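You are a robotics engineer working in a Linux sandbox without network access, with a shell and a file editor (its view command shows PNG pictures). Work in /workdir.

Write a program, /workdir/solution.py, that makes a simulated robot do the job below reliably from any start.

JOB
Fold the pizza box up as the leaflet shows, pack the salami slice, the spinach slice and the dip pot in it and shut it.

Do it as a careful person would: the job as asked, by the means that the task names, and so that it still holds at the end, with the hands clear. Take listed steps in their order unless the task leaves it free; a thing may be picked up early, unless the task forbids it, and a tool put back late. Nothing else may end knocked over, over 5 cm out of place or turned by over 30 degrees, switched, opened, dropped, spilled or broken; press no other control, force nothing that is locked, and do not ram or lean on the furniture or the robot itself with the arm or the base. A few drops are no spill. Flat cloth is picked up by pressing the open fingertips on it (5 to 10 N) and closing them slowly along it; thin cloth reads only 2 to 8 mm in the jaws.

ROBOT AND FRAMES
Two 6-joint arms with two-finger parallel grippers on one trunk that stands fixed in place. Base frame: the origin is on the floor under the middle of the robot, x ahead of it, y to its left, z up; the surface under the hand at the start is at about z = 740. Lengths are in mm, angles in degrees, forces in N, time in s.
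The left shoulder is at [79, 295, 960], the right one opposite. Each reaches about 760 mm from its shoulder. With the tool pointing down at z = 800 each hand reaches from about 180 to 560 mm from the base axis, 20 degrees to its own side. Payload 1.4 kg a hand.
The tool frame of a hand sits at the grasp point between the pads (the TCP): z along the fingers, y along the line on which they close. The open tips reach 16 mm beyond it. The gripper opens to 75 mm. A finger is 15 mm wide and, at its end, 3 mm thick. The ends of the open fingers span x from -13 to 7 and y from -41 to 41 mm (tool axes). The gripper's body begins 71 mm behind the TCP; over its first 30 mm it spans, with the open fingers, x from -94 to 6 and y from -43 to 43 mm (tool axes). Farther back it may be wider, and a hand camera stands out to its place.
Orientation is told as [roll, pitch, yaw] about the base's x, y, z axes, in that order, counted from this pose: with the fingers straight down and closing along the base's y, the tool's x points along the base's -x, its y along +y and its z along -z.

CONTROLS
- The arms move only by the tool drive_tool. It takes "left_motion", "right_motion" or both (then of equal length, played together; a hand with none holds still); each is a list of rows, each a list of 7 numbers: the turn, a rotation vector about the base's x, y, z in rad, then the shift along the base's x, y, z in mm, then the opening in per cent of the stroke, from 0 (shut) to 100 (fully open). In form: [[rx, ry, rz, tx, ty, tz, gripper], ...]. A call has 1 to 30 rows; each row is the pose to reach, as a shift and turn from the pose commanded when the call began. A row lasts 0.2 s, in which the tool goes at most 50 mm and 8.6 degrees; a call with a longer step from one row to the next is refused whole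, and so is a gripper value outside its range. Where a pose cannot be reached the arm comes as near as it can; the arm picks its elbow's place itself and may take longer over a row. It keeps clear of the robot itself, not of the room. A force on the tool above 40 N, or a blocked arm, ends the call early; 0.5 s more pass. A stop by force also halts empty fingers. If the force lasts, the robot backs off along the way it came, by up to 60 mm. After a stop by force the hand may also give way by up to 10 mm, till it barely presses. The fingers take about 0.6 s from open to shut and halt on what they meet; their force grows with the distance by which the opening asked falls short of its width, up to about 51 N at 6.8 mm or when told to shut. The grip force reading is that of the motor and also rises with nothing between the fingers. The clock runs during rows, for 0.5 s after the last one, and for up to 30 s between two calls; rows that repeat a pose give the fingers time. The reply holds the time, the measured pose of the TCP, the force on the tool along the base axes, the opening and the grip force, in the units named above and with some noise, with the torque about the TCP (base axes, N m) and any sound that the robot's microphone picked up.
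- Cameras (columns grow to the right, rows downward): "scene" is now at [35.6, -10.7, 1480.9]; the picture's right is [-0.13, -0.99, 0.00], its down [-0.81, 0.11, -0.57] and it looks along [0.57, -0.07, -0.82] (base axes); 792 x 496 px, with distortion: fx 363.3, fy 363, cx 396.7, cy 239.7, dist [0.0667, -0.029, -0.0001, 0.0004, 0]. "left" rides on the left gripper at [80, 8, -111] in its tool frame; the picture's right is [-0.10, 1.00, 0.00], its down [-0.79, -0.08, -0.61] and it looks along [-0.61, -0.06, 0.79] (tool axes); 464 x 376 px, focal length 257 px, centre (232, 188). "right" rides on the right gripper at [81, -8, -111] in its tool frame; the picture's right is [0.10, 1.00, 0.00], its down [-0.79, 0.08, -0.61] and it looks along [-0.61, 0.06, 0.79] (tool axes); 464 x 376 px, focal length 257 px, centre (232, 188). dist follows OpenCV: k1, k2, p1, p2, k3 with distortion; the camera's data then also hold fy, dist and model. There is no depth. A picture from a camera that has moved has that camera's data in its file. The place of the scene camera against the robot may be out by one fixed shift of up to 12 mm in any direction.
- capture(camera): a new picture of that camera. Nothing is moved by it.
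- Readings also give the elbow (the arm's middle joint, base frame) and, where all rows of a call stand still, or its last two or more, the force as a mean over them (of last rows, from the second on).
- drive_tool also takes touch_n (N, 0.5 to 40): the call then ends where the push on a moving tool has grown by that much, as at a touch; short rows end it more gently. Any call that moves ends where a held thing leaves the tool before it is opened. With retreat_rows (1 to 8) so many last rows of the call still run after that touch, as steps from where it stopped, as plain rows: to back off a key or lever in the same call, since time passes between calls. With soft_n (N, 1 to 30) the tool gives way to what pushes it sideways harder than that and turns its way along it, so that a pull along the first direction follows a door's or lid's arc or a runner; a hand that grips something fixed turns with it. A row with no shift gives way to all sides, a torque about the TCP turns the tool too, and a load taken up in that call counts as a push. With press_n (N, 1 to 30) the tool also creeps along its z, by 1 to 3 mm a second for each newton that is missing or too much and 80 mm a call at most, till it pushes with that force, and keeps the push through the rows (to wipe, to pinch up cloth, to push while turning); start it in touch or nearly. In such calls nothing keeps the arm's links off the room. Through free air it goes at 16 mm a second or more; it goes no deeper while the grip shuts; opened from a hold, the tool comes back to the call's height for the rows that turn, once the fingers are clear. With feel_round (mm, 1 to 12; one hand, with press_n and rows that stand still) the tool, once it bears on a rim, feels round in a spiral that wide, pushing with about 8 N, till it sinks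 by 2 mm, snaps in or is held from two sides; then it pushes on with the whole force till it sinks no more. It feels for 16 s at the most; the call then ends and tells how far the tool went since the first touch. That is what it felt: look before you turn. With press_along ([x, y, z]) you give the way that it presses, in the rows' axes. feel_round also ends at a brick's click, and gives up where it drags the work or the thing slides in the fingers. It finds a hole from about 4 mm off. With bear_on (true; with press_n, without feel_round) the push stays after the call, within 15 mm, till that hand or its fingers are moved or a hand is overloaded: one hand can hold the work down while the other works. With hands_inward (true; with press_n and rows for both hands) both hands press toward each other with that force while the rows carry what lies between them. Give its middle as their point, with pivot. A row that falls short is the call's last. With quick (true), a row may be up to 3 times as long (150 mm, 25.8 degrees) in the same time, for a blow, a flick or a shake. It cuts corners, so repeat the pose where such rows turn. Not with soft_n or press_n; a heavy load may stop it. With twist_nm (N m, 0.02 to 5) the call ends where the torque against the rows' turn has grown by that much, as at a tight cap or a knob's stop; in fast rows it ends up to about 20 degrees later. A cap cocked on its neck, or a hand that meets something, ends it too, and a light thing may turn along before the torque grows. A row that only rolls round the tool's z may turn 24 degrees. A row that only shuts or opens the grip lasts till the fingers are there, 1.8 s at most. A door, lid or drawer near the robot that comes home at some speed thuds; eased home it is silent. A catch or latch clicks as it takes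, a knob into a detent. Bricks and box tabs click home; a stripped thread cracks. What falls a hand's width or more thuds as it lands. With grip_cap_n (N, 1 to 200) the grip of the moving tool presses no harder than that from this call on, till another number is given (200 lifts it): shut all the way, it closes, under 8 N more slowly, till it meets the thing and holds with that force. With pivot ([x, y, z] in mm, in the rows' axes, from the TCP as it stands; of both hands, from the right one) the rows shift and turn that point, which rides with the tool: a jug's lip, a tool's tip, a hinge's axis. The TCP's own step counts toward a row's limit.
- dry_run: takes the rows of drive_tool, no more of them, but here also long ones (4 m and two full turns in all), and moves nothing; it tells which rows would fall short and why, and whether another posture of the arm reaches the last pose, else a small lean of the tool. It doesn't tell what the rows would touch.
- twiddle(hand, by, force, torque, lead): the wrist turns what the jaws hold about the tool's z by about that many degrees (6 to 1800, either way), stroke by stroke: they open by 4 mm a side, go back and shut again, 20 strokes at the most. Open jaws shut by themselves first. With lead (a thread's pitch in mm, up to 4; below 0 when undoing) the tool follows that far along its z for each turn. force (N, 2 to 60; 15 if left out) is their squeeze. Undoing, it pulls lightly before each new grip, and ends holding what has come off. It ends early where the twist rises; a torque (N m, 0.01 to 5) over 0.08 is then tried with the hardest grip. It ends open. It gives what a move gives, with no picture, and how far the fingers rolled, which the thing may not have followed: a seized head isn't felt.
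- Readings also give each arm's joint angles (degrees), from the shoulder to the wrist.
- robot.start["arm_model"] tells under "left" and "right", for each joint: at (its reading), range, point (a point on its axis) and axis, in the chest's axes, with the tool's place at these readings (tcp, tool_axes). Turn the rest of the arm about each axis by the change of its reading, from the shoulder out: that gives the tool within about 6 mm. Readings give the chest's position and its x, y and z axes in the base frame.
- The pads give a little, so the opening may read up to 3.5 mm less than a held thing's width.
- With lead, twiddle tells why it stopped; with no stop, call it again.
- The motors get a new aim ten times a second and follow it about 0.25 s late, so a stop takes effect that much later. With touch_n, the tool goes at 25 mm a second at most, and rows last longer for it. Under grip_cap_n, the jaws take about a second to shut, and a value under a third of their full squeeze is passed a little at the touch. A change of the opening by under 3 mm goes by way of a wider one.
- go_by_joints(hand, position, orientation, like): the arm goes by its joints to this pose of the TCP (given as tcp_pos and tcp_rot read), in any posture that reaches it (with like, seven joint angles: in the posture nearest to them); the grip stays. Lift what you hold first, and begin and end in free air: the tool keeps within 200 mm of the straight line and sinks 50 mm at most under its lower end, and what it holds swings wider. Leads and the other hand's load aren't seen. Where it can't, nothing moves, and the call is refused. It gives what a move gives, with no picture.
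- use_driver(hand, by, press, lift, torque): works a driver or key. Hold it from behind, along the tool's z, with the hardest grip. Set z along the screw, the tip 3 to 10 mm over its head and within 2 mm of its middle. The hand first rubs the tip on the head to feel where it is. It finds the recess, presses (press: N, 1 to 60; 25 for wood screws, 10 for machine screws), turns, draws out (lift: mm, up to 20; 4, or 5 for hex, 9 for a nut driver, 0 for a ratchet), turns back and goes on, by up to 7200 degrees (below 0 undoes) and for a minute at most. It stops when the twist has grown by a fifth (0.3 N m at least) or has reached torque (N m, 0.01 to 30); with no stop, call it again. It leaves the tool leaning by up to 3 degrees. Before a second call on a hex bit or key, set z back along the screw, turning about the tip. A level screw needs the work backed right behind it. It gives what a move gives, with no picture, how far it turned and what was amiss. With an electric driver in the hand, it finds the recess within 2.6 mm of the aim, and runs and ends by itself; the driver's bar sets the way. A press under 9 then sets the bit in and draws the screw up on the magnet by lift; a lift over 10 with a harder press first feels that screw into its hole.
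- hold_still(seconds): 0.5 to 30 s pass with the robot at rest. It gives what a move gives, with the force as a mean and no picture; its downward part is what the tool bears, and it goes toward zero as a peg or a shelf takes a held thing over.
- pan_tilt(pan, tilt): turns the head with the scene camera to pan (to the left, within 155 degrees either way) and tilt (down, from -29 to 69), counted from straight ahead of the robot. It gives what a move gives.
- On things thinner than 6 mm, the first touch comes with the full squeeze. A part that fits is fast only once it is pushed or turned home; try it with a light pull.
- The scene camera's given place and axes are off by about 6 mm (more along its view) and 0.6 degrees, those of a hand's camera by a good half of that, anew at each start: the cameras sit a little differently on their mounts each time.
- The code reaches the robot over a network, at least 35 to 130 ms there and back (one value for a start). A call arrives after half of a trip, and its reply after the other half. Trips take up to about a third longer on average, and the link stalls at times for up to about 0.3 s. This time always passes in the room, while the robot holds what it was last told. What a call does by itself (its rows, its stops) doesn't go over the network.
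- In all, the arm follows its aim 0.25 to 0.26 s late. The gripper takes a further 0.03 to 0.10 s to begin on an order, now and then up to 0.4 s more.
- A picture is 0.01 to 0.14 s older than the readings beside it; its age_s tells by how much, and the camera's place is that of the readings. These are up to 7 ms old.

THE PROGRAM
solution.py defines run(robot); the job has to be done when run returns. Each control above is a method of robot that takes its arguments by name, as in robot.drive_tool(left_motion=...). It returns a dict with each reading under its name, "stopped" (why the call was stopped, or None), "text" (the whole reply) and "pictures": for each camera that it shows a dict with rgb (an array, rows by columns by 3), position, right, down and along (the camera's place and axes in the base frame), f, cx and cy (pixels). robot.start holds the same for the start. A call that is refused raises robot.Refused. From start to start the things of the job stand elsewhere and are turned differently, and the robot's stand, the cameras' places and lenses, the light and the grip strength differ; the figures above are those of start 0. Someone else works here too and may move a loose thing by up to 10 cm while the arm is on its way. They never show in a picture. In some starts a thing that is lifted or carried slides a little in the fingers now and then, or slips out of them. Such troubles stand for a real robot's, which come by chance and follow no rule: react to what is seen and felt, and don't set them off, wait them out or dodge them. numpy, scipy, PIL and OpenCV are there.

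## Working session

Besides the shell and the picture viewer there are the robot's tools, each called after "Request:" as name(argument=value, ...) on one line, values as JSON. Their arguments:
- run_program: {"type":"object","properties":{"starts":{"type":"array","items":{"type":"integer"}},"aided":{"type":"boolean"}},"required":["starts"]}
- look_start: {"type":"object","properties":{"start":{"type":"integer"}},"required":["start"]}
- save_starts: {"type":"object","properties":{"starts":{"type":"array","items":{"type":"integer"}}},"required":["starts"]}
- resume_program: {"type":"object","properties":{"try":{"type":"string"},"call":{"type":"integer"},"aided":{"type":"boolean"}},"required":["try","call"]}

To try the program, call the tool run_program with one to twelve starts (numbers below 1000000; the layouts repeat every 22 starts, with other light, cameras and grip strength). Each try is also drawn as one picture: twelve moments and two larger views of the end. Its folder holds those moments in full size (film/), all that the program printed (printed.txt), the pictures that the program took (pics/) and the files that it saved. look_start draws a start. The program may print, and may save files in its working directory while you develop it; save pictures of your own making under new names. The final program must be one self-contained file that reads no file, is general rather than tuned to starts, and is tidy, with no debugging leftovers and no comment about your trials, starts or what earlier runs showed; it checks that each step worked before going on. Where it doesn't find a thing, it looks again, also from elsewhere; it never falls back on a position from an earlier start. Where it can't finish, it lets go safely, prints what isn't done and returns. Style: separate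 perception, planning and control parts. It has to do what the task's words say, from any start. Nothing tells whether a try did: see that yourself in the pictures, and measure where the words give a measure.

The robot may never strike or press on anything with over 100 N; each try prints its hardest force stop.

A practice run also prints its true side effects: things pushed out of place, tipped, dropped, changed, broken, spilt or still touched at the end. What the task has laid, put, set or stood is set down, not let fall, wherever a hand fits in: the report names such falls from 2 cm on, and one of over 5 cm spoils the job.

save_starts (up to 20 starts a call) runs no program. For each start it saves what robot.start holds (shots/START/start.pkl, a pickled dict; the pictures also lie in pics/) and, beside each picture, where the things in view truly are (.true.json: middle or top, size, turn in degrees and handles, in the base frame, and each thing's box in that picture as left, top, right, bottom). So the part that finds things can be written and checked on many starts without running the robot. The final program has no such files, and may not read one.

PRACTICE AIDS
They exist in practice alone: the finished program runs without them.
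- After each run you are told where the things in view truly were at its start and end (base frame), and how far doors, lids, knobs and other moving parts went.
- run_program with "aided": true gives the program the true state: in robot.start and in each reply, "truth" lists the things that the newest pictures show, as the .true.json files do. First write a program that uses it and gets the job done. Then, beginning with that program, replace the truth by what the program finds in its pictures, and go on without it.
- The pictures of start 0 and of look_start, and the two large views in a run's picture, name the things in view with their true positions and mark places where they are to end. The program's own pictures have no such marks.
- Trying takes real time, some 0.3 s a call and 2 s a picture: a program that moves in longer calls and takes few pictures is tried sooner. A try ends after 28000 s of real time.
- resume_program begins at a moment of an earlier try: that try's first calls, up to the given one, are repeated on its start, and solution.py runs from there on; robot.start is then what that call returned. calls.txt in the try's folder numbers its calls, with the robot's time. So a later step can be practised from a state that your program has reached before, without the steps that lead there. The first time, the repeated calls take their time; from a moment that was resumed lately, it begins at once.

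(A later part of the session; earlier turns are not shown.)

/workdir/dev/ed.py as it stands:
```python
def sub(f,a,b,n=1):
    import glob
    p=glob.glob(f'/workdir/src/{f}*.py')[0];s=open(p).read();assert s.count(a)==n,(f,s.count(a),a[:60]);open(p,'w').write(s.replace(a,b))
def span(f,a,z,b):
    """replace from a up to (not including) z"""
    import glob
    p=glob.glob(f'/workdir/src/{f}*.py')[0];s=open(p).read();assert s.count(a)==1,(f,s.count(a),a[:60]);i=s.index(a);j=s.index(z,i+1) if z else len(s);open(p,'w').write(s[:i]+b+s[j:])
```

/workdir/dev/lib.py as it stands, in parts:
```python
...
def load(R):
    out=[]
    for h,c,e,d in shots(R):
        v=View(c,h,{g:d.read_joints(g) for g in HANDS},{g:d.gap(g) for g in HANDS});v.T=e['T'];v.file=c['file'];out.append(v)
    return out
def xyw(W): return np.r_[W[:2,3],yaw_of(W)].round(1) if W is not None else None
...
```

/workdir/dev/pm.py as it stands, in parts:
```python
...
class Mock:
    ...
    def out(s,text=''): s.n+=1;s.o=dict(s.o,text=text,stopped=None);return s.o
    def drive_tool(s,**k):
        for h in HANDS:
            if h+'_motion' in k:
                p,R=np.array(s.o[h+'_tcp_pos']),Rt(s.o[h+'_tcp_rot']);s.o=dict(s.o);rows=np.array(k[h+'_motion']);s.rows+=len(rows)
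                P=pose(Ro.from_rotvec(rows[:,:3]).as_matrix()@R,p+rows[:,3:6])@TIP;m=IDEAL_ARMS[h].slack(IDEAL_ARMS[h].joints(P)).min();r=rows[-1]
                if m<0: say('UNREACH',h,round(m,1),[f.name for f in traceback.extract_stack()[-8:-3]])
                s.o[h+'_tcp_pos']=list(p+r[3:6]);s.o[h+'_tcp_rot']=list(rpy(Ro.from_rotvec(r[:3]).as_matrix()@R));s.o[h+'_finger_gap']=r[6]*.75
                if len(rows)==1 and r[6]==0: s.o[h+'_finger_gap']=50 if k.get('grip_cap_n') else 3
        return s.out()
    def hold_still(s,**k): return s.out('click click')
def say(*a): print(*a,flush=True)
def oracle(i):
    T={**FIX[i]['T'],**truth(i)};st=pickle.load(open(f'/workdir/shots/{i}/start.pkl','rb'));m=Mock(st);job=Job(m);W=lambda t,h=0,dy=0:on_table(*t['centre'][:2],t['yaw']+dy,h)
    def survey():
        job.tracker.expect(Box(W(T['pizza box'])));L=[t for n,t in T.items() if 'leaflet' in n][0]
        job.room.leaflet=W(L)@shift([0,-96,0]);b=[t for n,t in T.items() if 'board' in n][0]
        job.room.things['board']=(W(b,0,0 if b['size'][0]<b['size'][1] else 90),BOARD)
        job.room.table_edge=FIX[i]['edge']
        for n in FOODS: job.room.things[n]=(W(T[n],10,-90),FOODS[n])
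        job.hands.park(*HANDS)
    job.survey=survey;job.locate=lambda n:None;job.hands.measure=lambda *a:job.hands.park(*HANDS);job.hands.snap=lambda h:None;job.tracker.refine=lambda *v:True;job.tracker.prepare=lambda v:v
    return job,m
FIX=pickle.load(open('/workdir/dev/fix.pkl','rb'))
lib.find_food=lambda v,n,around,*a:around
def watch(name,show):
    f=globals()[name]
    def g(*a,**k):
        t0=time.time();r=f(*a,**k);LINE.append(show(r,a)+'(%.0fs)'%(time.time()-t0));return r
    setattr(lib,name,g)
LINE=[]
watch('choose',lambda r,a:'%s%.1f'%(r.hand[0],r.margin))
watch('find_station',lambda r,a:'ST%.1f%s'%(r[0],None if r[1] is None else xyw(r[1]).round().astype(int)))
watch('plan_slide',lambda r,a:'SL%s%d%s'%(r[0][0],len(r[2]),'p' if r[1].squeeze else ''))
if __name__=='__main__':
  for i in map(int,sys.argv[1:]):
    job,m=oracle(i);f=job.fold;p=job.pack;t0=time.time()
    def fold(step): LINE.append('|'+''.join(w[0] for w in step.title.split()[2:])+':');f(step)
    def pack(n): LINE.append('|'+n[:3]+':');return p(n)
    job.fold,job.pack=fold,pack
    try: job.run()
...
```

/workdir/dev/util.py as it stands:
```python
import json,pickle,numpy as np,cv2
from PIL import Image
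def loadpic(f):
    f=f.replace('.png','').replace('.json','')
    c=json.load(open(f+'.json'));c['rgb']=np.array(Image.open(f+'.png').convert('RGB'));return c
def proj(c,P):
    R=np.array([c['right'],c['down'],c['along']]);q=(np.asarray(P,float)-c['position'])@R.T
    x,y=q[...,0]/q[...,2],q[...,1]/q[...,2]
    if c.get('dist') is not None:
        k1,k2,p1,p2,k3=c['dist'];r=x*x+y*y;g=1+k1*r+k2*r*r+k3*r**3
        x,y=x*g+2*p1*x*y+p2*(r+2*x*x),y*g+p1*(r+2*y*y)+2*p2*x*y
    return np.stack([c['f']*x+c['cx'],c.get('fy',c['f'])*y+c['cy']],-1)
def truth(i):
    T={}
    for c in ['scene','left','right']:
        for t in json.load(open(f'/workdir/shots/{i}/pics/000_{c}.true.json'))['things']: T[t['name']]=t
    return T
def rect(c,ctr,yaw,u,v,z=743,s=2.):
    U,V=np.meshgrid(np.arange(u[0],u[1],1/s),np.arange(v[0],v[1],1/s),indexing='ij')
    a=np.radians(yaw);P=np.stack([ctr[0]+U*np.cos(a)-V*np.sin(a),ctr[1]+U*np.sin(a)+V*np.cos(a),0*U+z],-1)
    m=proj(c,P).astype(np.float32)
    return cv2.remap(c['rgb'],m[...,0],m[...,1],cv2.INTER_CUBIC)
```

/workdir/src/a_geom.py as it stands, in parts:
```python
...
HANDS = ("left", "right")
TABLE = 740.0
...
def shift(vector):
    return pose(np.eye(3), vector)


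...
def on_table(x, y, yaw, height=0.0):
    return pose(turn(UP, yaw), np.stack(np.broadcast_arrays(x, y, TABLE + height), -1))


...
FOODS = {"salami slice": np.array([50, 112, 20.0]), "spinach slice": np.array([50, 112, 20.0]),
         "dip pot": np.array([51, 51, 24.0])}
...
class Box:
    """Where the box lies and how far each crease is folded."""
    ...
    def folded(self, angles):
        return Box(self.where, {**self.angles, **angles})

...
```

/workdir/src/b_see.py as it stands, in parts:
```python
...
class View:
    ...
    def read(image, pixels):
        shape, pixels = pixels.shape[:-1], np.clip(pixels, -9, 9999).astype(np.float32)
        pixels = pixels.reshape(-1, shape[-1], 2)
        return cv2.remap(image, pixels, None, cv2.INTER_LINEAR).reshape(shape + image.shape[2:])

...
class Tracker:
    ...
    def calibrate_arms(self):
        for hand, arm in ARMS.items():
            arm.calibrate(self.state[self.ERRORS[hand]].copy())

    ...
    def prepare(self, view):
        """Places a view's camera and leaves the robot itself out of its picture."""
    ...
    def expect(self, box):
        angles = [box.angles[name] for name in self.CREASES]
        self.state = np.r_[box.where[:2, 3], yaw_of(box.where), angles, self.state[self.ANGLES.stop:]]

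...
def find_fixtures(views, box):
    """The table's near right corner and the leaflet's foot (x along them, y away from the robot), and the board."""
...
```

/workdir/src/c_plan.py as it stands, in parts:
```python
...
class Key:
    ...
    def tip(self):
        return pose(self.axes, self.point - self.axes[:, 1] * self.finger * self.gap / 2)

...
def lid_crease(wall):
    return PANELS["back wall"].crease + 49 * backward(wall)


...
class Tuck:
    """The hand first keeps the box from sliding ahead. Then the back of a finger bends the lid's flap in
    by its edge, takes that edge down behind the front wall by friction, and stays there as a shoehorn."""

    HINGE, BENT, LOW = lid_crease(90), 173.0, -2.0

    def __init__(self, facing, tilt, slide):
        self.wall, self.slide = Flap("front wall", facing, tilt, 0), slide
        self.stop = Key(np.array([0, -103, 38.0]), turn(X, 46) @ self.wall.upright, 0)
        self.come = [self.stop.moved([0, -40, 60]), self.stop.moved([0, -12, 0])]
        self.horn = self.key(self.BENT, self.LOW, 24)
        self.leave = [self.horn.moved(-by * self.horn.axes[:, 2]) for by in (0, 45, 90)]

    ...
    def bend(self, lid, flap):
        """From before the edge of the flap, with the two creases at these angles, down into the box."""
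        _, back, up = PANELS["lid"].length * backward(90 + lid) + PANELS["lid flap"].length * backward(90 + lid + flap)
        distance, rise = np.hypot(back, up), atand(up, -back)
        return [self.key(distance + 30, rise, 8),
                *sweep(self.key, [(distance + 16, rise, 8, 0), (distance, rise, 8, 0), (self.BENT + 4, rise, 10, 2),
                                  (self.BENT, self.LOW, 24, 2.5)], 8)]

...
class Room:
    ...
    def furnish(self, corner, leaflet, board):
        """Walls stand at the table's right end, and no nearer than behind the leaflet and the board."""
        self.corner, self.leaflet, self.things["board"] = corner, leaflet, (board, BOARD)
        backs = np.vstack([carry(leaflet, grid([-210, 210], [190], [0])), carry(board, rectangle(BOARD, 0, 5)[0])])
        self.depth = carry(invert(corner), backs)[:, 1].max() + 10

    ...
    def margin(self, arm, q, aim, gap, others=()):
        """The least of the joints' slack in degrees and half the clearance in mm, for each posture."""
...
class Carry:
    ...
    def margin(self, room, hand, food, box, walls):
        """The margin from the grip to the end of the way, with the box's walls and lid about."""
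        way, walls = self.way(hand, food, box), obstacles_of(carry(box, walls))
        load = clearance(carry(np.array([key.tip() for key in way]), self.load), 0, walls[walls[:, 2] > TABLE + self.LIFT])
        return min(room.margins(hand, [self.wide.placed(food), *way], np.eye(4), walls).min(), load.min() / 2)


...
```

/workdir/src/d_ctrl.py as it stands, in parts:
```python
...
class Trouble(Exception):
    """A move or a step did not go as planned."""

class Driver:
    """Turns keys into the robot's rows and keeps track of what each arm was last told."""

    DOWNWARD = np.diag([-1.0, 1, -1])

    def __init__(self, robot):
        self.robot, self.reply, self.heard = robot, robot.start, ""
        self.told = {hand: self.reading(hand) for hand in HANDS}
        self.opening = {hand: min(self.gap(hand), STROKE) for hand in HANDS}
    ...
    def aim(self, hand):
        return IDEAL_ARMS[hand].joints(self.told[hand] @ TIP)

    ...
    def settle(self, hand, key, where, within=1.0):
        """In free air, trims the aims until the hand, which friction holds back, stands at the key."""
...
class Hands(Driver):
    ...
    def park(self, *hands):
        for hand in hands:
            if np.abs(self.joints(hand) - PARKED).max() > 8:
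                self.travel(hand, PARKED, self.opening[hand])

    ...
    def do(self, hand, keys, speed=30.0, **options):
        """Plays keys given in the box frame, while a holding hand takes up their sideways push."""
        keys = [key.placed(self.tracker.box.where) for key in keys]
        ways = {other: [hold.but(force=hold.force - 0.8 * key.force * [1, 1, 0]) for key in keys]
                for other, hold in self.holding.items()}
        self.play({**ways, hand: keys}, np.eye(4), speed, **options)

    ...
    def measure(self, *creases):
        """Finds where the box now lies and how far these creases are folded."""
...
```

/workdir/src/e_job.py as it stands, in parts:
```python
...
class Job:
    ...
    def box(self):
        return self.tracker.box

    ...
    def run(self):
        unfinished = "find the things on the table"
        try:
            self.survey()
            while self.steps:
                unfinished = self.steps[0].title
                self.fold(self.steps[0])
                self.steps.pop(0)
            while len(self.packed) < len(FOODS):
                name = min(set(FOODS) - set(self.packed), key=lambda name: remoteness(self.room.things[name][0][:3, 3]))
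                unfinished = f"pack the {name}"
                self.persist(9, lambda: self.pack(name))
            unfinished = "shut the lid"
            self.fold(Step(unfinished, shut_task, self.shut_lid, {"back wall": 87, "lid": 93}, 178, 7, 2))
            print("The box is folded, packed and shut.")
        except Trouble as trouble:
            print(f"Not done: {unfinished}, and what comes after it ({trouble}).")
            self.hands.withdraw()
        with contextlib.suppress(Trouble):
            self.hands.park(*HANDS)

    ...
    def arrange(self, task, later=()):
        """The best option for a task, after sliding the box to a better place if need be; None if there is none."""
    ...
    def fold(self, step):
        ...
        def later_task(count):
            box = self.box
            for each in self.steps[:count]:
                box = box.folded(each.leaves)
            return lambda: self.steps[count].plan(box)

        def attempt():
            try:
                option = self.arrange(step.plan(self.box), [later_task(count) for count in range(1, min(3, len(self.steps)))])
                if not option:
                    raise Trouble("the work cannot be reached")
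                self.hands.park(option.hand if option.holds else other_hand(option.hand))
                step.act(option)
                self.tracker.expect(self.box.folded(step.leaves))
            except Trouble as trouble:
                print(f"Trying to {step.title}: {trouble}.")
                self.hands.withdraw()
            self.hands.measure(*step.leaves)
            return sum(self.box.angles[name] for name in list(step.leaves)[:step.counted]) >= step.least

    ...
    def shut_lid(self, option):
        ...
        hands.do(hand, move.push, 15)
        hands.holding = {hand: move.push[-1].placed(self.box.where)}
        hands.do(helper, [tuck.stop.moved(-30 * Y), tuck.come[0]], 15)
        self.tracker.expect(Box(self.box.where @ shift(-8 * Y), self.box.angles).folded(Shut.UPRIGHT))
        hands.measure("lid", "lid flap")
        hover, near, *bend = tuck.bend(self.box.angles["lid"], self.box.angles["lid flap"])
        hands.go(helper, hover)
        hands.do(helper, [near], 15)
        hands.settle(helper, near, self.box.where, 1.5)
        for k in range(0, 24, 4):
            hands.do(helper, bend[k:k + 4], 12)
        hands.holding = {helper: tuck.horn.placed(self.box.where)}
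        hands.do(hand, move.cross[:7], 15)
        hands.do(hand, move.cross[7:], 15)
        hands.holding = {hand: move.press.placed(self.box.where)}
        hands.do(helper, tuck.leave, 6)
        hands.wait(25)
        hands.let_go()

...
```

Request:
resume_program(try="075_start2", call=839, aided=true)

```text
start 2: the program ran to its end; ended at 2000 s after 41 calls; force stops 0; side effects: none; picture: runs/086_start2/film.png
truly, at the start (base frame, mm): pizza box middle [393.0, 113.0, 741.0], turned 47.0 degrees; salami slice middle [577.0, -106.0, 760.0], turned -117.0 degrees; pizza box inside top [391.0, 114.0, 743.0], turned 47.0 degrees; spinach slice middle [655.0, -151.0, 760.0], turned -123.0 degrees; dip pot middle [734.0, -191.0, 762.0], turned -110.0 degrees; pizza box left front ear middle [402.0, -56.0, 741.0], turned to -0.0 degrees (shut 90.0, open 0.0); pizza box left back ear middle [225.0, 111.0, 741.0], turned to 0.0 degrees (shut 90.0, open 0.0); pizza box left side middle [313.0, 28.0, 741.0], turned to 0.0 degrees (shut 90.0, open 0.0); pizza box back wall middle [304.0, 196.0, 741.0], turned to -0.0 degrees (shut 90.0, open 0.0); pizza box left lid wing middle [144.0, 200.0, 741.0], turned to 0.0 degrees (shut 90.0, open 0.0); pizza box inner wall middle [521.0, -8.0, 741.0], turned to 0.0 degrees (shut 90.0, open 0.0); pizza box wall top middle [501.0, 10.0, 741.0], turned to -0.0 degrees (shut 90.0, open 0.0); pizza box front wall middle [481.0, 30.0, 741.0], turned to -0.0 degrees (shut 90.0, open 0.0); pizza box lid middle [220.0, 275.0, 741.0], turned to 0.0 degrees (shut 90.0, open 0.0); pizza box right back ear middle [384.0, 280.0, 741.0], turned to 0.0 degrees (shut 90.0, open 0.0); pizza box right side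 middle [472.0, 197.0, 741.0], turned to 0.0 degrees (shut 90.0, open 0.0)
truly, at the end (base frame, mm): pizza box middle [326.0, 47.0, 741.0], turned 16.0 degrees; salami slice middle [577.0, -106.0, 760.0], turned -117.0 degrees; pizza box inside top [326.0, 48.0, 743.0], turned 16.0 degrees; spinach slice middle [655.0, -151.0, 760.0], turned -123.0 degrees; dip pot middle [734.0, -191.0, 762.0], turned -110.0 degrees; pizza box back wall middle [299.0, 141.0, 766.0], turned to 87.5 degrees (shut 90.0, open 0.0); pizza box wall top middle [352.0, -43.0, 791.0], turned to 78.2 degrees (shut 90.0, open 0.0); pizza box lid middle [324.0, 54.0, 789.0], turned to 93.7 degrees (shut 90.0, open 0.0); pizza box front wall middle [353.0, -46.0, 766.0], turned to 89.6 degrees (shut 90.0, open 0.0); pizza box inner wall middle [351.0, -39.0, 768.0], turned to 100.8 degrees (shut 90.0, open 0.0); pizza box lid flap middle [350.0, -35.0, 767.0], turned to 86.1 degrees (shut 90.0, open 0.0); pizza box right lid wing middle [409.0, 75.0, 769.0], turned to 89.3 degrees (shut 90.0, open 0.0); pizza box leaflet middle [606.0, 340.0, 873.0], turned -40.0 degrees; pizza box right side middle [414.0, 72.0, 766.0], turned to 89.4 degrees (shut 90.0, open 0.0); pizza box left lid wing middle [242.0, 27.0, 769.0], turned to 91.3 degrees (shut 90.0, open 0.0); pizza box left side middle [238.0, 21.0, 766.0], turned to 89.4 degrees (shut 90.0, open 0.0)
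truly, parts that move: pizza box left front ear turns from 90 (shut) to 0 (open) degrees: -0 at the start, -0 to -0 on the way, -0 at the end; pizza box left back ear turns from 90 (shut) to 0 (open) degrees: 0 at the start, 0 to 90.1 on the way, 89.4 at the end; pizza box left side turns from 90 (shut) to 0 (open) degrees: 0 at the start, 0 to 89.4 on the way, 89.4 at the end; pizza box back wall turns from 90 (shut) to 0 (open) degrees: -0 at the start, -0 to 90.5 on the way, 87.5 at the end; pizza box left lid wing turns from 90 (shut) to 0 (open) degrees: 0 at the start, 0 to 91.8 on the way, 91.3 at the end; pizza box inner wall turns from 90 (shut) to 0 (open) degrees: 0 at the start, 0 to 100.8 on the way, 100.8 at the end; pizza box wall top turns from 90 (shut) to 0 (open) degrees: -0 at the start, -0 to 78.8 on the way, 78.2 at the end; pizza box front wall turns from 90 (shut) to 0 (open) degrees: -0 at the start, -0 to 90.5 on the way, 89.6 at the end
The box is folded, packed and shut.
```

```bash
cd /workdir/dev; ./lg | grep -v "^[0-9]* [lr] g[0-9/]* F[-0-9,]* @[-0-9,]*$" | cut -c1-200
```

```text
/workdir/runs/086_start2
0 pb=330,57,9 lf=56 l=24 rlw=90 llw=92 bw=34 rbe=84 lbe=88 rs=89 ls=89 wt=79
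== 839 pack3 clock 1879
A left 6.9 cost 2.0 0s
840 l g74/0 F-1,0,-1 @5,238,335 lfe=90 iw=100 fw=90 rfe=90
R 842 r58/92~0 err -1,2,0.4
850 l g0/39 F-1,4,10 @8,109,43 r g0/37 F0,-3,0 @4,-97,36 pb=325,51,15 lbe=90 bw=90 l=53 rbe=90
851 l g0/39 F0,5,10 @8,109,43 r g0/37 F0,-2,1 @4,-98,36
852 l g0/39 F-1,4,11 @8,109,43 r g0/37 F1,0,-2 @-3,-136,91 wt=78
853 r g75/0 F-1,0,1 @-44,-42,265 pb=326,50,15
855 r g75/0 F1,0,0 @13,-102,180 pb=326,49,15
M 856 r93/166~1 r54/82~3 err 2,2,-0.5 l 54(53) lf 57(56)
857 r g36/0 F-3,0,-1 @52,-137,133 pb=326,48,15 l=52
858 l g0/39 F-2,4,11 @8,110,42 r g36/0 F-9,-2,-1 @52,-124,125
863 l g0/40 F-1,3,11 @9,110,42 r g36/0 F-8,-2,-1 @54,-114,126 pb=326,47,15
864 l g0/40 F2,1,12 @8,110,43 r g36/0 F-4,-2,0 @53,-108,122 pb=327,47,15 iw=101 lf=59
865 l g0/40 F0,6,11 @8,109,42 r g36/0 F-4,-5,0 @54,-99,110 lf=80
866 l g0/39 F-1,6,11 @7,109,42 r g36/0 F5,-1,1 @55,-80,96 lf=112
867 l g0/39 F0,8,11 @7,108,42 r g36/0 F4,-3,1 @55,-89,55 l=66 lf=111
868 l g0/40 F-1,4,12 @8,109,42 r g36/0 F4,-4,1 @56,-90,23 pb=327,46,15 l=76 lf=108
869 l g0/39 F-3,5,0 @2,8,96 r g36/0 F2,-1,0 @54,-93,21 pb=326,47,17 lbe=89 bw=86 l=80 lf=100
870 l g0/39 F0,-1,14 @2,5,66 r g36/0 F2,-2,2 @54,-94,21 pb=326,48,17 bw=87 l=85 lf=106
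871 l g0/39 F1,-1,3 @1,7,54 r g36/0 F0,0,-1 @65,-126,94 pb=327,46,16 lbe=90 llw=91 l=93 rlw=89 lf=87
872 pb=326,47,16 lbe=89 bw=88 l=94 lf=86
874 l g0/39 F0,0,-1 @44,245,334 rbe=89
M 879 r106/172~0 r162/198~12 err -1,2,0.0 bw 88(88) l 92(94) lf 67(86)
PRINT The box is folded, packed and shut.
```

```bash
cd /workdir/dev; cat > /tmp/e.py <<'E'
from ed import *
sub('e','''        for k in range(0, 24, 4):
            hands.do(helper, bend[k:k + 4], 12)
''','''        hands.do(helper, bend, 12)
''')
sub('e','''        hands.do(hand, move.cross[:7], 15)
        hands.do(hand, move.cross[7:], 15)
''','''        hands.do(hand, move.cross, 15)
''')
sub('e','hands.settle(helper, near, self.box.where, 1.5)','hands.settle(helper, near, self.box.where, 2.5)')
sub('c','lid_crease(90), 173.0, -2.0','lid_crease(90), 174.0, -1.0')
E
./py /tmp/e.py; ./py -c "
from lib import *
S=pickle.load(open('/tmp/surv.pkl','rb'));print(type(S),type(S[0]),[type(x) for x in S[0]])"
```

```text
<class 'dict'> <class 'tuple'> [<class 'lib.Tracker'>, <class 'list'>]
```

```bash
cd /workdir/dev; cat > mkfix.py <<'E'
from lib import *
import os
F=pickle.load(open('fix2.pkl','rb')) if os.path.exists('fix2.pkl') else {}
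S=None
for i in range(11):
    if i not in F:
        S=S or pickle.load(open('/tmp/surv.pkl','rb'));t,V=S[i];t.calibrate_arms();F[i]=find_fixtures([t.prepare(v) for v in V],t.box)
for R in sorted(glob.glob('/workdir/runs/*_start*')):
    i=int(R.split('start')[1])%22
    fs=sorted(glob.glob(R+'/state_*.pkl'),key=lambda f:int(f.split('_')[-1][:-4]))
    if i not in F and fs:
        r=pickle.load(open(fs[0],'rb'))['room']
        if r.get('corner') is not None: F[i]=(r['corner'],r['leaflet'],r['things']['board'][0])
pickle.dump(F,open('fix2.pkl','wb'));print(sorted(F))
E
cat > /tmp/e.py <<'E'
s=open('pm.py').read()
i=s.index("    def hold_still");j=s.index("def watch")
s=s[:i]+'''    def hold_still(s,**k): return s.out('click click')
def say(*a): print(*a,flush=True)
def oracle(i,seed=0):
    T=truth(i);st=pickle.load(open(f'/workdir/shots/{i}/start.pkl','rb'));m=Mock(st);job=Job(m);W=lambda t,h=0,dy=0:on_table(*t['centre'][:2],t['yaw']+dy,h);dice=np.random.default_rng(seed)
    def survey():
        job.tracker.expect(Box(W(T['pizza box'])));job.room.furnish(*FIX[i])
        for n in FOODS: job.room.things[n]=(W(T[n],10,-90),FOODS[n])
        job.hands.park(*HANDS)
    class V:
        def __init__(s,h): s.camera=job.hands.tip(h)@shift([80,0,-127])
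        def hide(s,p): pass
    done=set()
    def follow(views,names):
        b=job.box
        if len(names)==1 and b.angles[names[0]]>50 and names[0] not in done and 'ear' not in names[0]: done.add(names[0]);b=b.folded({names[0]:36})
        if names==('back wall','lid') and b.angles['lid']<60: b=b.folded({'back wall':33,'lid':30})
        if 'lid flap' not in names or len(names)==1: b=replace(b,where=b.where@on_table(*dice.normal(0,[3,3,1.2]),-TABLE))
        job.tracker.expect(b);return True
    job.survey=survey;job.locate=lambda n:None;job.hands.snap=V;job.tracker.follow=follow;job.tracker.refine=lambda *v:True;job.tracker.prepare=lambda v:v
    route=job.room.route
    def rt(arm,a,b,gap,others):
        way=route(arm,a,b,gap,others);mm=job.room.margin(arm,way,arm.aim(way),gap,others)
        if mm.min()<-3: LINE.append('ROUTE%.0f(%.0f,%.0f)%s'%(mm.min(),mm[0],mm[-1],'/'.join(f.name for f in traceback.extract_stack()[-4:-2])))
        return way
    job.room.route=rt
    return job,m
FIX=pickle.load(open('/workdir/dev/fix2.pkl','rb'))
lib.find_food=lambda v,n,around,*a:around
lib.print=lambda *a:LINE.append('"%s"'%a)
'''+s[j:]
s=s.replace("if m<0: say('UNREACH',h,round(m,1),[f.name for f in traceback.extract_stack()[-8:-3]])","if m<0: LINE.append('UNREACH%s%.1f%s'%(h[0],m,'/'.join(f.name for f in traceback.extract_stack()[-7:-3])))")
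s=s.replace("job,m=oracle(i);","job,m=oracle(i%22,i);").replace("if __name__","watch('plan_drag',lambda r,a:'DRAG%s%d'%(r[0][0],len(r[1])))\nif __name__")
s=s.replace("watch('choose',lambda r,a:'%s%.1f'%(r.hand[0],r.margin))\n","").replace("    job.fold,job.pack=fold,pack","    job.fold,job.pack=fold,pack;ar=job.arrange\n    def arrange(*a):\n        r=ar(*a);LINE.append('%s%.0f'%(r.hand[0],r.margin) if r else 'NONE');return r\n    job.arrange=arrange")
s=s.replace("+'(%.0fs)'%(time.time()-t0)","").replace("'ST%.1f%s'%(r[0],None if r[1] is None else xyw(r[1]).round().astype(int))","'ST%.0f'%r[0]+('' if r[1] is None else '[%d,%d,%d]'%tuple(xyw(r[1]).round()))")
open('pm.py','w').write(s)
from ed import *
sub('e','''            try:
                option = self.arrange(step.plan(self.box), [later_task(count) for count in range(1, min(3, len(self.steps)))])
                if not option:
                    raise Trouble("the work cannot be reached")
''','''            if self.hands.doubted:
                self.hands.measure()
            option = self.arrange(step.plan(self.box), [later_task(count) for count in range(1, min(3, len(self.steps)))])
            if not option:
                raise Impasse("there is no place for the box at which the hands can do it")
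            try:
''')
sub('e','''            except Trouble as trouble:
                reason = trouble
''','''            except Impasse:
                raise
            except Trouble as trouble:
                reason = trouble
''')
sub('d','''class Driver:''','''class Impasse(Trouble):
    """Another attempt would be of no use."""


class Driver:''')
E
./py /tmp/e.py; ./py mkfix.py; (./py pm.py 0 2 4 6 8 10 > /tmp/pm0.txt 2>&1 &) ; (./py pm.py 1 3 5 7 9 > /tmp/pm1.txt 2>&1 &) ; ./mk stop=fold
```

```text
[0, 1, 2, 3, 4, 5, 6, 7, 8, 9, 10]
```

Request:
run_program(starts=[11,12,13,14,15,16,17,18,19,20,21], aided=true)

```text
start 11: the program ran to its end; ended at 76 s after 24 calls; force stops 0; side effects: none; picture: runs/087_start11/film.png
truly, at the start (base frame, mm): pizza box middle [355.0, 139.0, 741.0], turned 27.0 degrees; salami slice middle [687.0, -49.0, 760.0], turned 132.0 degrees; pizza box inside top [354.0, 141.0, 743.0], turned 27.0 degrees; spinach slice middle [617.0, -105.0, 760.0], turned 126.0 degrees; dip pot middle [552.0, -165.0, 762.0], turned 139.0 degrees; pizza box left side middle [251.0, 87.0, 741.0], turned to 0.0 degrees (shut 90.0, open 0.0); pizza box left front ear middle [307.0, -22.0, 741.0], turned to -0.0 degrees (shut 90.0, open 0.0); pizza box back wall middle [300.0, 248.0, 741.0], turned to -0.0 degrees (shut 90.0, open 0.0); pizza box left back ear middle [197.0, 195.0, 741.0], turned to 0.0 degrees (shut 90.0, open 0.0); pizza box front wall middle [410.0, 31.0, 741.0], turned to -0.0 degrees (shut 90.0, open 0.0); pizza box wall top middle [422.0, 6.0, 741.0], turned to -0.0 degrees (shut 90.0, open 0.0); pizza box inner wall middle [435.0, -18.0, 741.0], turned to 0.0 degrees (shut 90.0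, open 0.0); pizza box right side middle [458.0, 192.0, 741.0], turned to 0.0 degrees (shut 90.0, open 0.0); pizza box right back ear middle [404.0, 300.0, 741.0], turned to 0.0 degrees (shut 90.0, open 0.0); pizza box right front ear middle [514.0, 83.0, 741.0], turned to -0.0 degrees (shut 90.0, open 0.0); pizza box lid middle [247.0, 351.0, 741.0], turned to 0.0 degrees (shut 90.0, open 0.0)
truly, at the end (base frame, mm): pizza box middle [355.0, 139.0, 741.0], turned 27.0 degrees; salami slice middle [687.0, -49.0, 760.0], turned 132.0 degrees; pizza box inside top [354.0, 141.0, 743.0], turned 27.0 degrees; spinach slice middle [617.0, -105.0, 760.0], turned 126.0 degrees; dip pot middle [552.0, -165.0, 762.0], turned 139.0 degrees; dark wooden board middle [620.0, -104.0, 745.0], turned 129.0 degrees; pizza box inner wall middle [435.0, -18.0, 741.0], turned to 0.0 degrees (shut 90.0, open 0.0); pizza box wall top middle [422.0, 6.0, 741.0], turned to -0.0 degrees (shut 90.0, open 0.0); pizza box front wall middle [410.0, 31.0, 741.0], turned to -0.0 degrees (shut 90.0, open 0.0); pizza box right front ear middle [514.0, 83.0, 741.0], turned to -0.0 degrees (shut 90.0, open 0.0); pizza box left front ear middle [307.0, -22.0, 741.0], turned to -0.0 degrees (shut 90.0, open 0.0); pizza box back wall middle [300.0, 248.0, 741.0], turned to -0.0 degrees (shut 90.0, open 0.0); pizza box lid middle [247.0, 351.0, 741.0], turned to 0.0 degrees (shut 90.0, open 0.0); pizza box right back ear middle [404.0, 300.0, 741.0], turned to 0.0 degrees (shut 90.0, open 0.0); pizza box right lid wing middle [341.0, 402.0, 741.0], turned to 0.0 degrees (shut 90.0, open 0.0); pizza box left back ear middle [197.0, 195.0, 741.0], turned to 0.0 degrees (shut 90.0, open 0.0)
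truly, parts that move: pizza box left side turns from 90 (shut) to 0 (open) degrees: 0 at the start, 0 to 0 on the way, 0 at the end; pizza box left front ear turns from 90 (shut) to 0 (open) degrees: -0 at the start, -0 to -0 on the way, -0 at the end; pizza box back wall turns from 90 (shut) to 0 (open) degrees: -0 at the start, -0 to -0 on the way, -0 at the end; pizza box left back ear turns from 90 (shut) to 0 (open) degrees: 0 at the start, 0 to 0 on the way, 0 at the end; pizza box front wall turns from 90 (shut) to 0 (open) degrees: -0 at the start, -0 to -0 on the way, -0 at the end; pizza box wall top turns from 90 (shut) to 0 (open) degrees: -0 at the start, -0 to -0 on the way, -0 at the end; pizza box inner wall turns from 90 (shut) to 0 (open) degrees: 0 at the start, 0 to 0 on the way, 0 at the end; pizza box right side turns from 90 (shut) to 0 (open) degrees: 0 at the start, 0 to 0 on the way, 0 at the end

start 12: the program ran to its end; ended at 77 s after 24 calls; force stops 0; side effects: none; picture: runs/087_start12/film.png
truly, at the start (base frame, mm): pizza box middle [349.0, 164.0, 741.0], turned 65.0 degrees; salami slice middle [712.0, -8.0, 760.0], turned 137.0 degrees; pizza box inside top [348.0, 165.0, 743.0], turned 65.0 degrees; spinach slice middle [648.0, -70.0, 760.0], turned 131.0 degrees; dip pot middle [588.0, -135.0, 762.0], turned 144.0 degrees; pizza box back wall middle [239.0, 215.0, 741.0], turned to -0.0 degrees (shut 90.0, open 0.0); pizza box left side middle [301.0, 59.0, 741.0], turned to 0.0 degrees (shut 90.0, open 0.0); pizza box left back ear middle [191.0, 110.0, 741.0], turned to 0.0 degrees (shut 90.0, open 0.0); pizza box left front ear middle [412.0, 7.0, 741.0], turned to -0.0 degrees (shut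 90.0, open 0.0); pizza box right side middle [398.0, 270.0, 741.0], turned to 0.0 degrees (shut 90.0, open 0.0); pizza box right back ear middle [288.0, 320.0, 741.0], turned to 0.0 degrees (shut 90.0, open 0.0); pizza box front wall middle [459.0, 113.0, 741.0], turned to -0.0 degrees (shut 90.0, open 0.0); pizza box lid middle [134.0, 264.0, 741.0], turned to 0.0 degrees (shut 90.0, open 0.0); pizza box left lid wing middle [86.0, 169.0, 741.0], turned to 0.0 degrees (shut 90.0, open 0.0); pizza box wall top middle [485.0, 102.0, 741.0], turned to -0.0 degrees (shut 90.0, open 0.0); pizza box right front ear middle [509.0, 218.0, 741.0], turned to -0.0 degrees (shut 90.0, open 0.0)
truly, at the end (base frame, mm): pizza box middle [349.0, 164.0, 741.0], turned 65.0 degrees; salami slice middle [712.0, -8.0, 760.0], turned 137.0 degrees; pizza box inside top [348.0, 165.0, 743.0], turned 65.0 degrees; spinach slice middle [648.0, -70.0, 760.0], turned 131.0 degrees; dip pot middle [588.0, -135.0, 762.0], turned 144.0 degrees; dark wooden board middle [650.0, -68.0, 745.0], turned 134.0 degrees; pizza box left front ear middle [412.0, 7.0, 741.0], turned to -0.0 degrees (shut 90.0, open 0.0); pizza box inner wall middle [510.0, 90.0, 741.0], turned to 0.0 degrees (shut 90.0, open 0.0); pizza box wall top middle [485.0, 102.0, 741.0], turned to -0.0 degrees (shut 90.0, open 0.0); pizza box right back ear middle [288.0, 320.0, 741.0], turned to 0.0 degrees (shut 90.0, open 0.0); pizza box front wall middle [459.0, 113.0, 741.0], turned to -0.0 degrees (shut 90.0, open 0.0); pizza box right side middle [398.0, 270.0, 741.0], turned to 0.0 degrees (shut 90.0, open 0.0); pizza box back wall middle [239.0, 215.0, 741.0], turned to -0.0 degrees (shut 90.0, open 0.0); pizza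 box leaflet middle [517.0, 444.0, 873.0], turned -41.0 degrees; pizza box right lid wing middle [176.0, 361.0, 741.0], turned to 0.0 degrees (shut 90.0, open 0.0); pizza box lid middle [134.0, 264.0, 741.0], turned to 0.0 degrees (shut 90.0, open 0.0)
truly, parts that move: pizza box back wall turns from 90 (shut) to 0 (open) degrees: -0 at the start, -0 to -0 on the way, -0 at the end; pizza box left side turns from 90 (shut) to 0 (open) degrees: 0 at the start, 0 to 0 on the way, 0 at the end; pizza box left back ear turns from 90 (shut) to 0 (open) degrees: 0 at the start, 0 to 0 on the way, 0 at the end; pizza box left front ear turns from 90 (shut) to 0 (open) degrees: -0 at the start, -0 to -0 on the way, -0 at the end; pizza box right side turns from 90 (shut) to 0 (open) degrees: 0 at the start, 0 to 0 on the way, 0 at the end; pizza box right back ear turns from 90 (shut) to 0 (open) degrees: 0 at the start, 0 to 0 on the way, 0 at the end; pizza box front wall turns from 90 (shut) to 0 (open) degrees: -0 at the start, -0 to -0 on the way, -0 at the end; pizza box lid turns from 90 (shut) to 0 (open) degrees: 0 at the start, 0 to 0 on the way, 0 at the end

start 13: the program ran to its end; ended at 84 s after 26 calls; force stops 0; side effects: none; picture: runs/087_start13/film.png
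truly, at the start (base frame, mm): pizza box middle [392.0, 114.0, 741.0], turned 71.0 degrees; salami slice middle [686.0, 10.0, 760.0], turned 171.0 degrees; pizza box inside top [391.0, 115.0, 743.0], turned 71.0 degrees; spinach slice middle [668.0, -78.0, 760.0], turned 165.0 degrees; dip pot middle [654.0, -165.0, 762.0], turned 178.0 degrees; pizza box back wall middle [277.0, 154.0, 741.0], turned to -0.0 degrees (shut 90.0, open 0.0); pizza box right back ear middle [315.0, 263.0, 741.0], turned to 0.0 degrees (shut 90.0, open 0.0); pizza box left back ear middle [240.0, 44.0, 741.0], turned to 0.0 degrees (shut 90.0, open 0.0); pizza box lid middle [168.0, 191.0, 741.0], turned to -0.0 degrees (shut 90.0, open 0.0); pizza box right side middle [430.0, 224.0, 741.0], turned to 0.0 degrees (shut 90.0, open 0.0); pizza box left side middle [355.0, 4.0, 741.0], turned to 0.0 degrees (shut 90.0, open 0.0); pizza box right lid wing middle [199.0, 293.0, 741.0], turned to 0.0 degrees (shut 90.0, open 0.0); pizza box left lid wing middle [130.0, 91.0, 741.0], turned to 0.0 degrees (shut 90.0, open 0.0); pizza box front wall middle [507.0, 75.0, 741.0], turned to -0.0 degrees (shut 90.0, open 0.0); pizza box right front ear middle [546.0, 185.0, 741.0], turned to -0.0 degrees (shut 90.0, open 0.0); pizza box wall top middle [533.0, 66.0, 741.0], turned to -0.0 degrees (shut 90.0, open 0.0)
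truly, at the end (base frame, mm): pizza box middle [392.0, 114.0, 741.0], turned 71.0 degrees; salami slice middle [686.0, 10.0, 760.0], turned 171.0 degrees; pizza box inside top [391.0, 115.0, 743.0], turned 71.0 degrees; spinach slice middle [668.0, -78.0, 760.0], turned 165.0 degrees; dip pot middle [654.0, -165.0, 762.0], turned 178.0 degrees; dark wooden board middle [668.0, -75.0, 745.0], turned 168.0 degrees; pizza box left front ear middle [471.0, -35.0, 741.0], turned to -0.0 degrees (shut 90.0, open 0.0); pizza box inner wall middle [559.0, 57.0, 741.0], turned to 0.0 degrees (shut 90.0, open 0.0); pizza box wall top middle [533.0, 66.0, 741.0], turned to -0.0 degrees (shut 90.0, open 0.0); pizza box front wall middle [507.0, 75.0, 741.0], turned to -0.0 degrees (shut 90.0, open 0.0); pizza box right back ear middle [315.0, 263.0, 741.0], turned to 0.0 degrees (shut 90.0, open 0.0); pizza box left side middle [355.0, 4.0, 741.0], turned to 0.0 degrees (shut 90.0, open 0.0); pizza box right lid wing middle [199.0, 293.0, 741.0], turned to 0.0 degrees (shut 90.0, open 0.0); pizza box right side middle [430.0, 224.0, 741.0], turned to 0.0 degrees (shut 90.0, open 0.0); pizza box back wall middle [277.0, 154.0, 741.0], turned to -0.0 degrees (shut 90.0, open 0.0); pizza box lid middle [168.0, 191.0, 741.0], turned to -0.0 degrees (shut 90.0, open 0.0)
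truly, parts that move: pizza box back wall turns from 90 (shut) to 0 (open) degrees: -0 at the start, -0 to -0 on the way, -0 at the end; pizza box right back ear turns from 90 (shut) to 0 (open) degrees: 0 at the start, 0 to 0 on the way, 0 at the end; pizza box left back ear turns from 90 (shut) to 0 (open) degrees: 0 at the start, 0 to 0 on the way, 0 at the end; pizza box lid turns from 90 (shut) to 0 (open) degrees: -0 at the start, -0 to -0 on the way, -0 at the end; pizza box right side turns from 90 (shut) to 0 (open) degrees: 0 at the start, 0 to 0 on the way, 0 at the end; pizza box left side turns from 90 (shut) to 0 (open) degrees: 0 at the start, 0 to 0 on the way, 0 at the end; pizza box right lid wing turns from 90 (shut) to 0 (open) degrees: 0 at the start, 0 to 0 on the way, 0 at the end; pizza box left lid wing turns from 90 (shut) to 0 (open) degrees: 0 at the start, 0 to 0 on the way, 0 at the end

start 14: the program ran to its end; ended at 83 s after 25 calls; force stops 0; side effects: none; picture: runs/087_start14/film.png
truly, at the start (base frame, mm): pizza box middle [397.0, 80.0, 741.0], turned 58.0 degrees; salami slice middle [682.0, -104.0, 760.0], turned -2.0 degrees; pizza box inside top [395.0, 81.0, 743.0], turned 58.0 degrees; spinach slice middle [690.0, -14.0, 760.0], turned -8.0 degrees; dip pot middle [693.0, 74.0, 762.0], turned 5.0 degrees; pizza box left side middle [336.0, -19.0, 741.0], turned to 0.0 degrees (shut 90.0, open 0.0); pizza box left front ear middle [441.0, -83.0, 741.0], turned to -0.0 degrees (shut 90.0, open 0.0); pizza box left back ear middle [233.0, 44.0, 741.0], turned to 0.0 degrees (shut 90.0, open 0.0); pizza box back wall middle [294.0, 144.0, 741.0], turned to -0.0 degrees (shut 90.0, open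 0.0); pizza box front wall middle [500.0, 17.0, 741.0], turned to -0.0 degrees (shut 90.0, open 0.0); pizza box lid middle [195.0, 204.0, 741.0], turned to 0.0 degrees (shut 90.0, open 0.0); pizza box right back ear middle [355.0, 242.0, 741.0], turned to 0.0 degrees (shut 90.0, open 0.0); pizza box wall top middle [524.0, 2.0, 741.0], turned to -0.0 degrees (shut 90.0, open 0.0); pizza box right lid wing middle [247.0, 297.0, 741.0], turned to 0.0 degrees (shut 90.0, open 0.0); pizza box inner wall middle [547.0, -12.0, 741.0], turned to 0.0 degrees (shut 90.0, open 0.0); pizza box left lid wing middle [136.0, 115.0, 741.0], turned to 0.0 degrees (shut 90.0, open 0.0)
truly, at the end (base frame, mm): pizza box middle [397.0, 80.0, 741.0], turned 58.0 degrees; salami slice middle [682.0, -104.0, 760.0], turned -2.0 degrees; pizza box inside top [395.0, 81.0, 743.0], turned 58.0 degrees; spinach slice middle [690.0, -14.0, 760.0], turned -8.0 degrees; dip pot middle [693.0, 74.0, 762.0], turned 5.0 degrees; pizza box right front ear middle [562.0, 115.0, 741.0], turned to -0.0 degrees (shut 90.0, open 0.0); pizza box right side middle [458.0, 179.0, 741.0], turned to 0.0 degrees (shut 90.0, open 0.0); dark wooden board middle [690.0, -17.0, 745.0], turned -5.0 degrees; pizza box wall top middle [524.0, 2.0, 741.0], turned to -0.0 degrees (shut 90.0, open 0.0); pizza box inner wall middle [547.0, -12.0, 741.0], turned to 0.0 degrees (shut 90.0, open 0.0); pizza box front wall middle [500.0, 17.0, 741.0], turned to -0.0 degrees (shut 90.0, open 0.0); pizza box leaflet middle [622.0, 456.0, 873.0], turned -46.0 degrees; pizza box right back ear middle [355.0, 242.0, 741.0], turned to 0.0 degrees (shut 90.0, open 0.0); pizza box left front ear middle [441.0, -83.0, 741.0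], turned to -0.0 degrees (shut 90.0, open 0.0); pizza box back wall middle [294.0, 144.0, 741.0], turned to -0.0 degrees (shut 90.0, open 0.0); pizza box left side middle [336.0, -19.0, 741.0], turned to 0.0 degrees (shut 90.0, open 0.0)
truly, parts that move: pizza box left side turns from 90 (shut) to 0 (open) degrees: 0 at the start, 0 to 0 on the way, 0 at the end; pizza box left front ear turns from 90 (shut) to 0 (open) degrees: -0 at the start, -0 to -0 on the way, -0 at the end; pizza box left back ear turns from 90 (shut) to 0 (open) degrees: 0 at the start, 0 to 0 on the way, 0 at the end; pizza box back wall turns from 90 (shut) to 0 (open) degrees: -0 at the start, -0 to -0 on the way, -0 at the end; pizza box front wall turns from 90 (shut) to 0 (open) degrees: -0 at the start, -0 to -0 on the way, -0 at the end; pizza box lid turns from 90 (shut) to 0 (open) degrees: 0 at the start, 0 to 0 on the way, 0 at the end; pizza box right back ear turns from 90 (shut) to 0 (open) degrees: 0 at the start, 0 to 0 on the way, 0 at the end; pizza box wall top turns from 90 (shut) to 0 (open) degrees: -0 at the start, -0 to -0 on the way, -0 at the end

start 15: the program ran to its end; ended at 153 s after 55 calls; force stops 0; side effects: none; picture: runs/087_start15/film.png
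truly, at the start (base frame, mm): pizza box middle [322.0, 103.0, 741.0], turned 24.0 degrees; salami slice middle [590.0, -319.0, 760.0], turned 62.0 degrees; pizza box inside top [322.0, 104.0, 743.0], turned 24.0 degrees; spinach slice middle [513.0, -273.0, 760.0], turned 56.0 degrees; dip pot middle [435.0, -232.0, 762.0], turned 69.0 degrees; pizza box left side middle [216.0, 55.0, 741.0], turned to 0.0 degrees (shut 90.0, open 0.0); pizza box left front ear middle [267.0, -57.0, 741.0], turned to -0.0 degrees (shut 90.0, open 0.0); pizza box front wall middle [372.0, -8.0, 741.0], turned to -0.0 degrees (shut 90.0, open 0.0); pizza box left back ear middle [167.0, 165.0, 741.0], turned to 0.0 degrees (shut 90.0, open 0.0); pizza box back wall middle [272.0, 213.0, 741.0], turned to -0.0 degrees (shut 90.0, open 0.0); pizza box wall top middle [384.0, -33.0, 741.0], turned to -0.0 degrees (shut 90.0, open 0.0); pizza box inner wall middle [395.0, -58.0, 741.0], turned to 0.0 degrees (shut 90.0, open 0.0); pizza box right side middle [428.0, 150.0, 741.0], turned to 0.0 degrees (shut 90.0, open 0.0); dark wooden board middle [515.0, -274.0, 745.0], turned 59.0 degrees; pizza box right front ear middle [478.0, 39.0, 741.0], turned to -0.0 degrees (shut 90.0, open 0.0); pizza box right back ear middle [378.0, 260.0, 741.0], turned to 0.0 degrees (shut 90.0, open 0.0)
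truly, at the end (base frame, mm): pizza box middle [322.0, 103.0, 741.0], turned 24.0 degrees; salami slice middle [590.0, -319.0, 760.0], turned 62.0 degrees; pizza box inside top [322.0, 104.0, 743.0], turned 24.0 degrees; spinach slice middle [513.0, -273.0, 760.0], turned 56.0 degrees; dip pot middle [435.0, -232.0, 762.0], turned 69.0 degrees; pizza box right lid wing middle [320.0, 366.0, 741.0], turned to 0.0 degrees (shut 90.0, open 0.0); pizza box right back ear middle [378.0, 260.0, 741.0], turned to 0.0 degrees (shut 90.0, open 0.0); pizza box lid middle [225.0, 319.0, 741.0], turned to 0.0 degrees (shut 90.0, open 0.0); pizza box back wall middle [272.0, 213.0, 741.0], turned to -0.0 degrees (shut 90.0, open 0.0); pizza box lid flap middle [179.0, 421.0, 741.0], turned to 0.0 degrees (shut 90.0, open 0.0); pizza box right side middle [428.0, 150.0, 741.0], turned to 0.0 degrees (shut 90.0, open 0.0); dark wooden board middle [515.0, -274.0, 745.0], turned 59.0 degrees; pizza box left back ear middle [167.0, 165.0, 741.0], turned to 0.0 degrees (shut 90.0, open 0.0); pizza box leaflet middle [634.0, 221.0, 873.0], turned -86.0 degrees; pizza box left front ear middle [267.0, -57.0, 741.0], turned to -0.0 degrees (shut 90.0, open 0.0); pizza box inner wall middle [395.0, -58.0, 741.0], turned to 0.0 degrees (shut 90.0, open 0.0)
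truly, parts that move: pizza box left side turns from 90 (shut) to 0 (open) degrees: 0 at the start, 0 to 0 on the way, 0 at the end; pizza box left front ear turns from 90 (shut) to 0 (open) degrees: -0 at the start, -0 to -0 on the way, -0 at the end; pizza box front wall turns from 90 (shut) to 0 (open) degrees: -0 at the start, -0 to -0 on the way, -0 at the end; pizza box left back ear turns from 90 (shut) to 0 (open) degrees: 0 at the start, 0 to 0 on the way, 0 at the end; pizza box back wall turns from 90 (shut) to 0 (open) degrees: -0 at the start, -0 to -0 on the way, -0 at the end; pizza box wall top turns from 90 (shut) to 0 (open) degrees: -0 at the start, -0 to -0 on the way, -0 at the end; pizza box inner wall turns from 90 (shut) to 0 (open) degrees: 0 at the start, 0 to 0 on the way, 0 at the end; pizza box right side turns from 90 (shut) to 0 (open) degrees: 0 at the start, 0 to 0 on the way, 0 at the end
Not done: find the things on the table, and what comes after it (the box, the leaflet or the board was not found).

start 16: the program ran to its end; ended at 75 s after 24 calls; force stops 0; side effects: none; picture: runs/087_start16/film.png
truly, at the start (base frame, mm): pizza box middle [396.0, 28.0, 741.0], turned 29.0 degrees; salami slice middle [472.0, -278.0, 760.0], turned -94.0 degrees; pizza box inside top [395.0, 30.0, 743.0], turned 29.0 degrees; spinach slice middle [561.0, -289.0, 760.0], turned -100.0 degrees; dip pot middle [649.0, -295.0, 762.0], turned -87.0 degrees; pizza box left back ear middle [235.0, 77.0, 741.0], turned to 0.0 degrees (shut 90.0, open 0.0); pizza box left side middle [294.0, -28.0, 741.0], turned to 0.0 degrees (shut 90.0, open 0.0); pizza box back wall middle [336.0, 134.0, 741.0], turned to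 -0.0 degrees (shut 90.0, open 0.0); pizza box left front ear middle [354.0, -135.0, 741.0], turned to -0.0 degrees (shut 90.0, open 0.0); pizza box left lid wing middle [186.0, 187.0, 741.0], turned to 0.0 degrees (shut 90.0, open 0.0); pizza box lid middle [280.0, 235.0, 741.0], turned to 0.0 degrees (shut 90.0, open 0.0); pizza box front wall middle [455.0, -78.0, 741.0], turned to -0.0 degrees (shut 90.0, open 0.0); pizza box inner wall middle [482.0, -126.0, 741.0], turned to -0.0 degrees (shut 90.0, open 0.0); pizza box right back ear middle [438.0, 190.0, 741.0], turned to 0.0 degrees (shut 90.0, open 0.0); pizza box wall top middle [468.0, -102.0, 741.0], turned to -0.0 degrees (shut 90.0, open 0.0); dark wooden board middle [558.0, -288.0, 745.0], turned -97.0 degrees
truly, at the end (base frame, mm): pizza box middle [396.0, 28.0, 741.0], turned 29.0 degrees; salami slice middle [472.0, -278.0, 760.0], turned -94.0 degrees; pizza box inside top [395.0, 30.0, 743.0], turned 29.0 degrees; spinach slice middle [561.0, -289.0, 760.0], turned -100.0 degrees; dip pot middle [649.0, -295.0, 762.0], turned -87.0 degrees; dark wooden board middle [558.0, -288.0, 745.0], turned -97.0 degrees; pizza box inner wall middle [482.0, -126.0, 741.0], turned to -0.0 degrees (shut 90.0, open 0.0); pizza box wall top middle [468.0, -102.0, 741.0], turned to -0.0 degrees (shut 90.0, open 0.0); pizza box right front ear middle [557.0, -22.0, 741.0], turned to -0.0 degrees (shut 90.0, open 0.0); pizza box front wall middle [455.0, -78.0, 741.0], turned to -0.0 degrees (shut 90.0, open 0.0); pizza box left front ear middle [354.0, -135.0, 741.0], turned to -0.0 degrees (shut 90.0, open 0.0); pizza box leaflet middle [822.0, 31.0, 873.0], turned -93.0 degrees; pizza box right lid wing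 middle [371.0, 290.0, 741.0], turned to 0.0 degrees (shut 90.0, open 0.0); pizza box lid middle [280.0, 235.0, 741.0], turned to 0.0 degrees (shut 90.0, open 0.0); pizza box lid flap middle [226.0, 333.0, 741.0], turned to 0.0 degrees (shut 90.0, open 0.0); pizza box right side middle [497.0, 85.0, 741.0], turned to 0.0 degrees (shut 90.0, open 0.0)
truly, parts that move: pizza box left back ear turns from 90 (shut) to 0 (open) degrees: 0 at the start, 0 to 0 on the way, 0 at the end; pizza box left side turns from 90 (shut) to 0 (open) degrees: 0 at the start, 0 to 0 on the way, 0 at the end; pizza box back wall turns from 90 (shut) to 0 (open) degrees: -0 at the start, -0 to -0 on the way, -0 at the end; pizza box left front ear turns from 90 (shut) to 0 (open) degrees: -0 at the start, -0 to -0 on the way, -0 at the end; pizza box left lid wing turns from 90 (shut) to 0 (open) degrees: 0 at the start, 0 to 0 on the way, 0 at the end; pizza box lid turns from 90 (shut) to 0 (open) degrees: 0 at the start, 0 to 0 on the way, 0 at the end; pizza box front wall turns from 90 (shut) to 0 (open) degrees: -0 at the start, -0 to -0 on the way, -0 at the end; pizza box inner wall turns from 90 (shut) to 0 (open) degrees: -0 at the start, -0 to -0 on the way, -0 at the end

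start 17: the program ran to its end; ended at 77 s after 25 calls; force stops 0; side effects: none; picture: runs/087_start17/film.png
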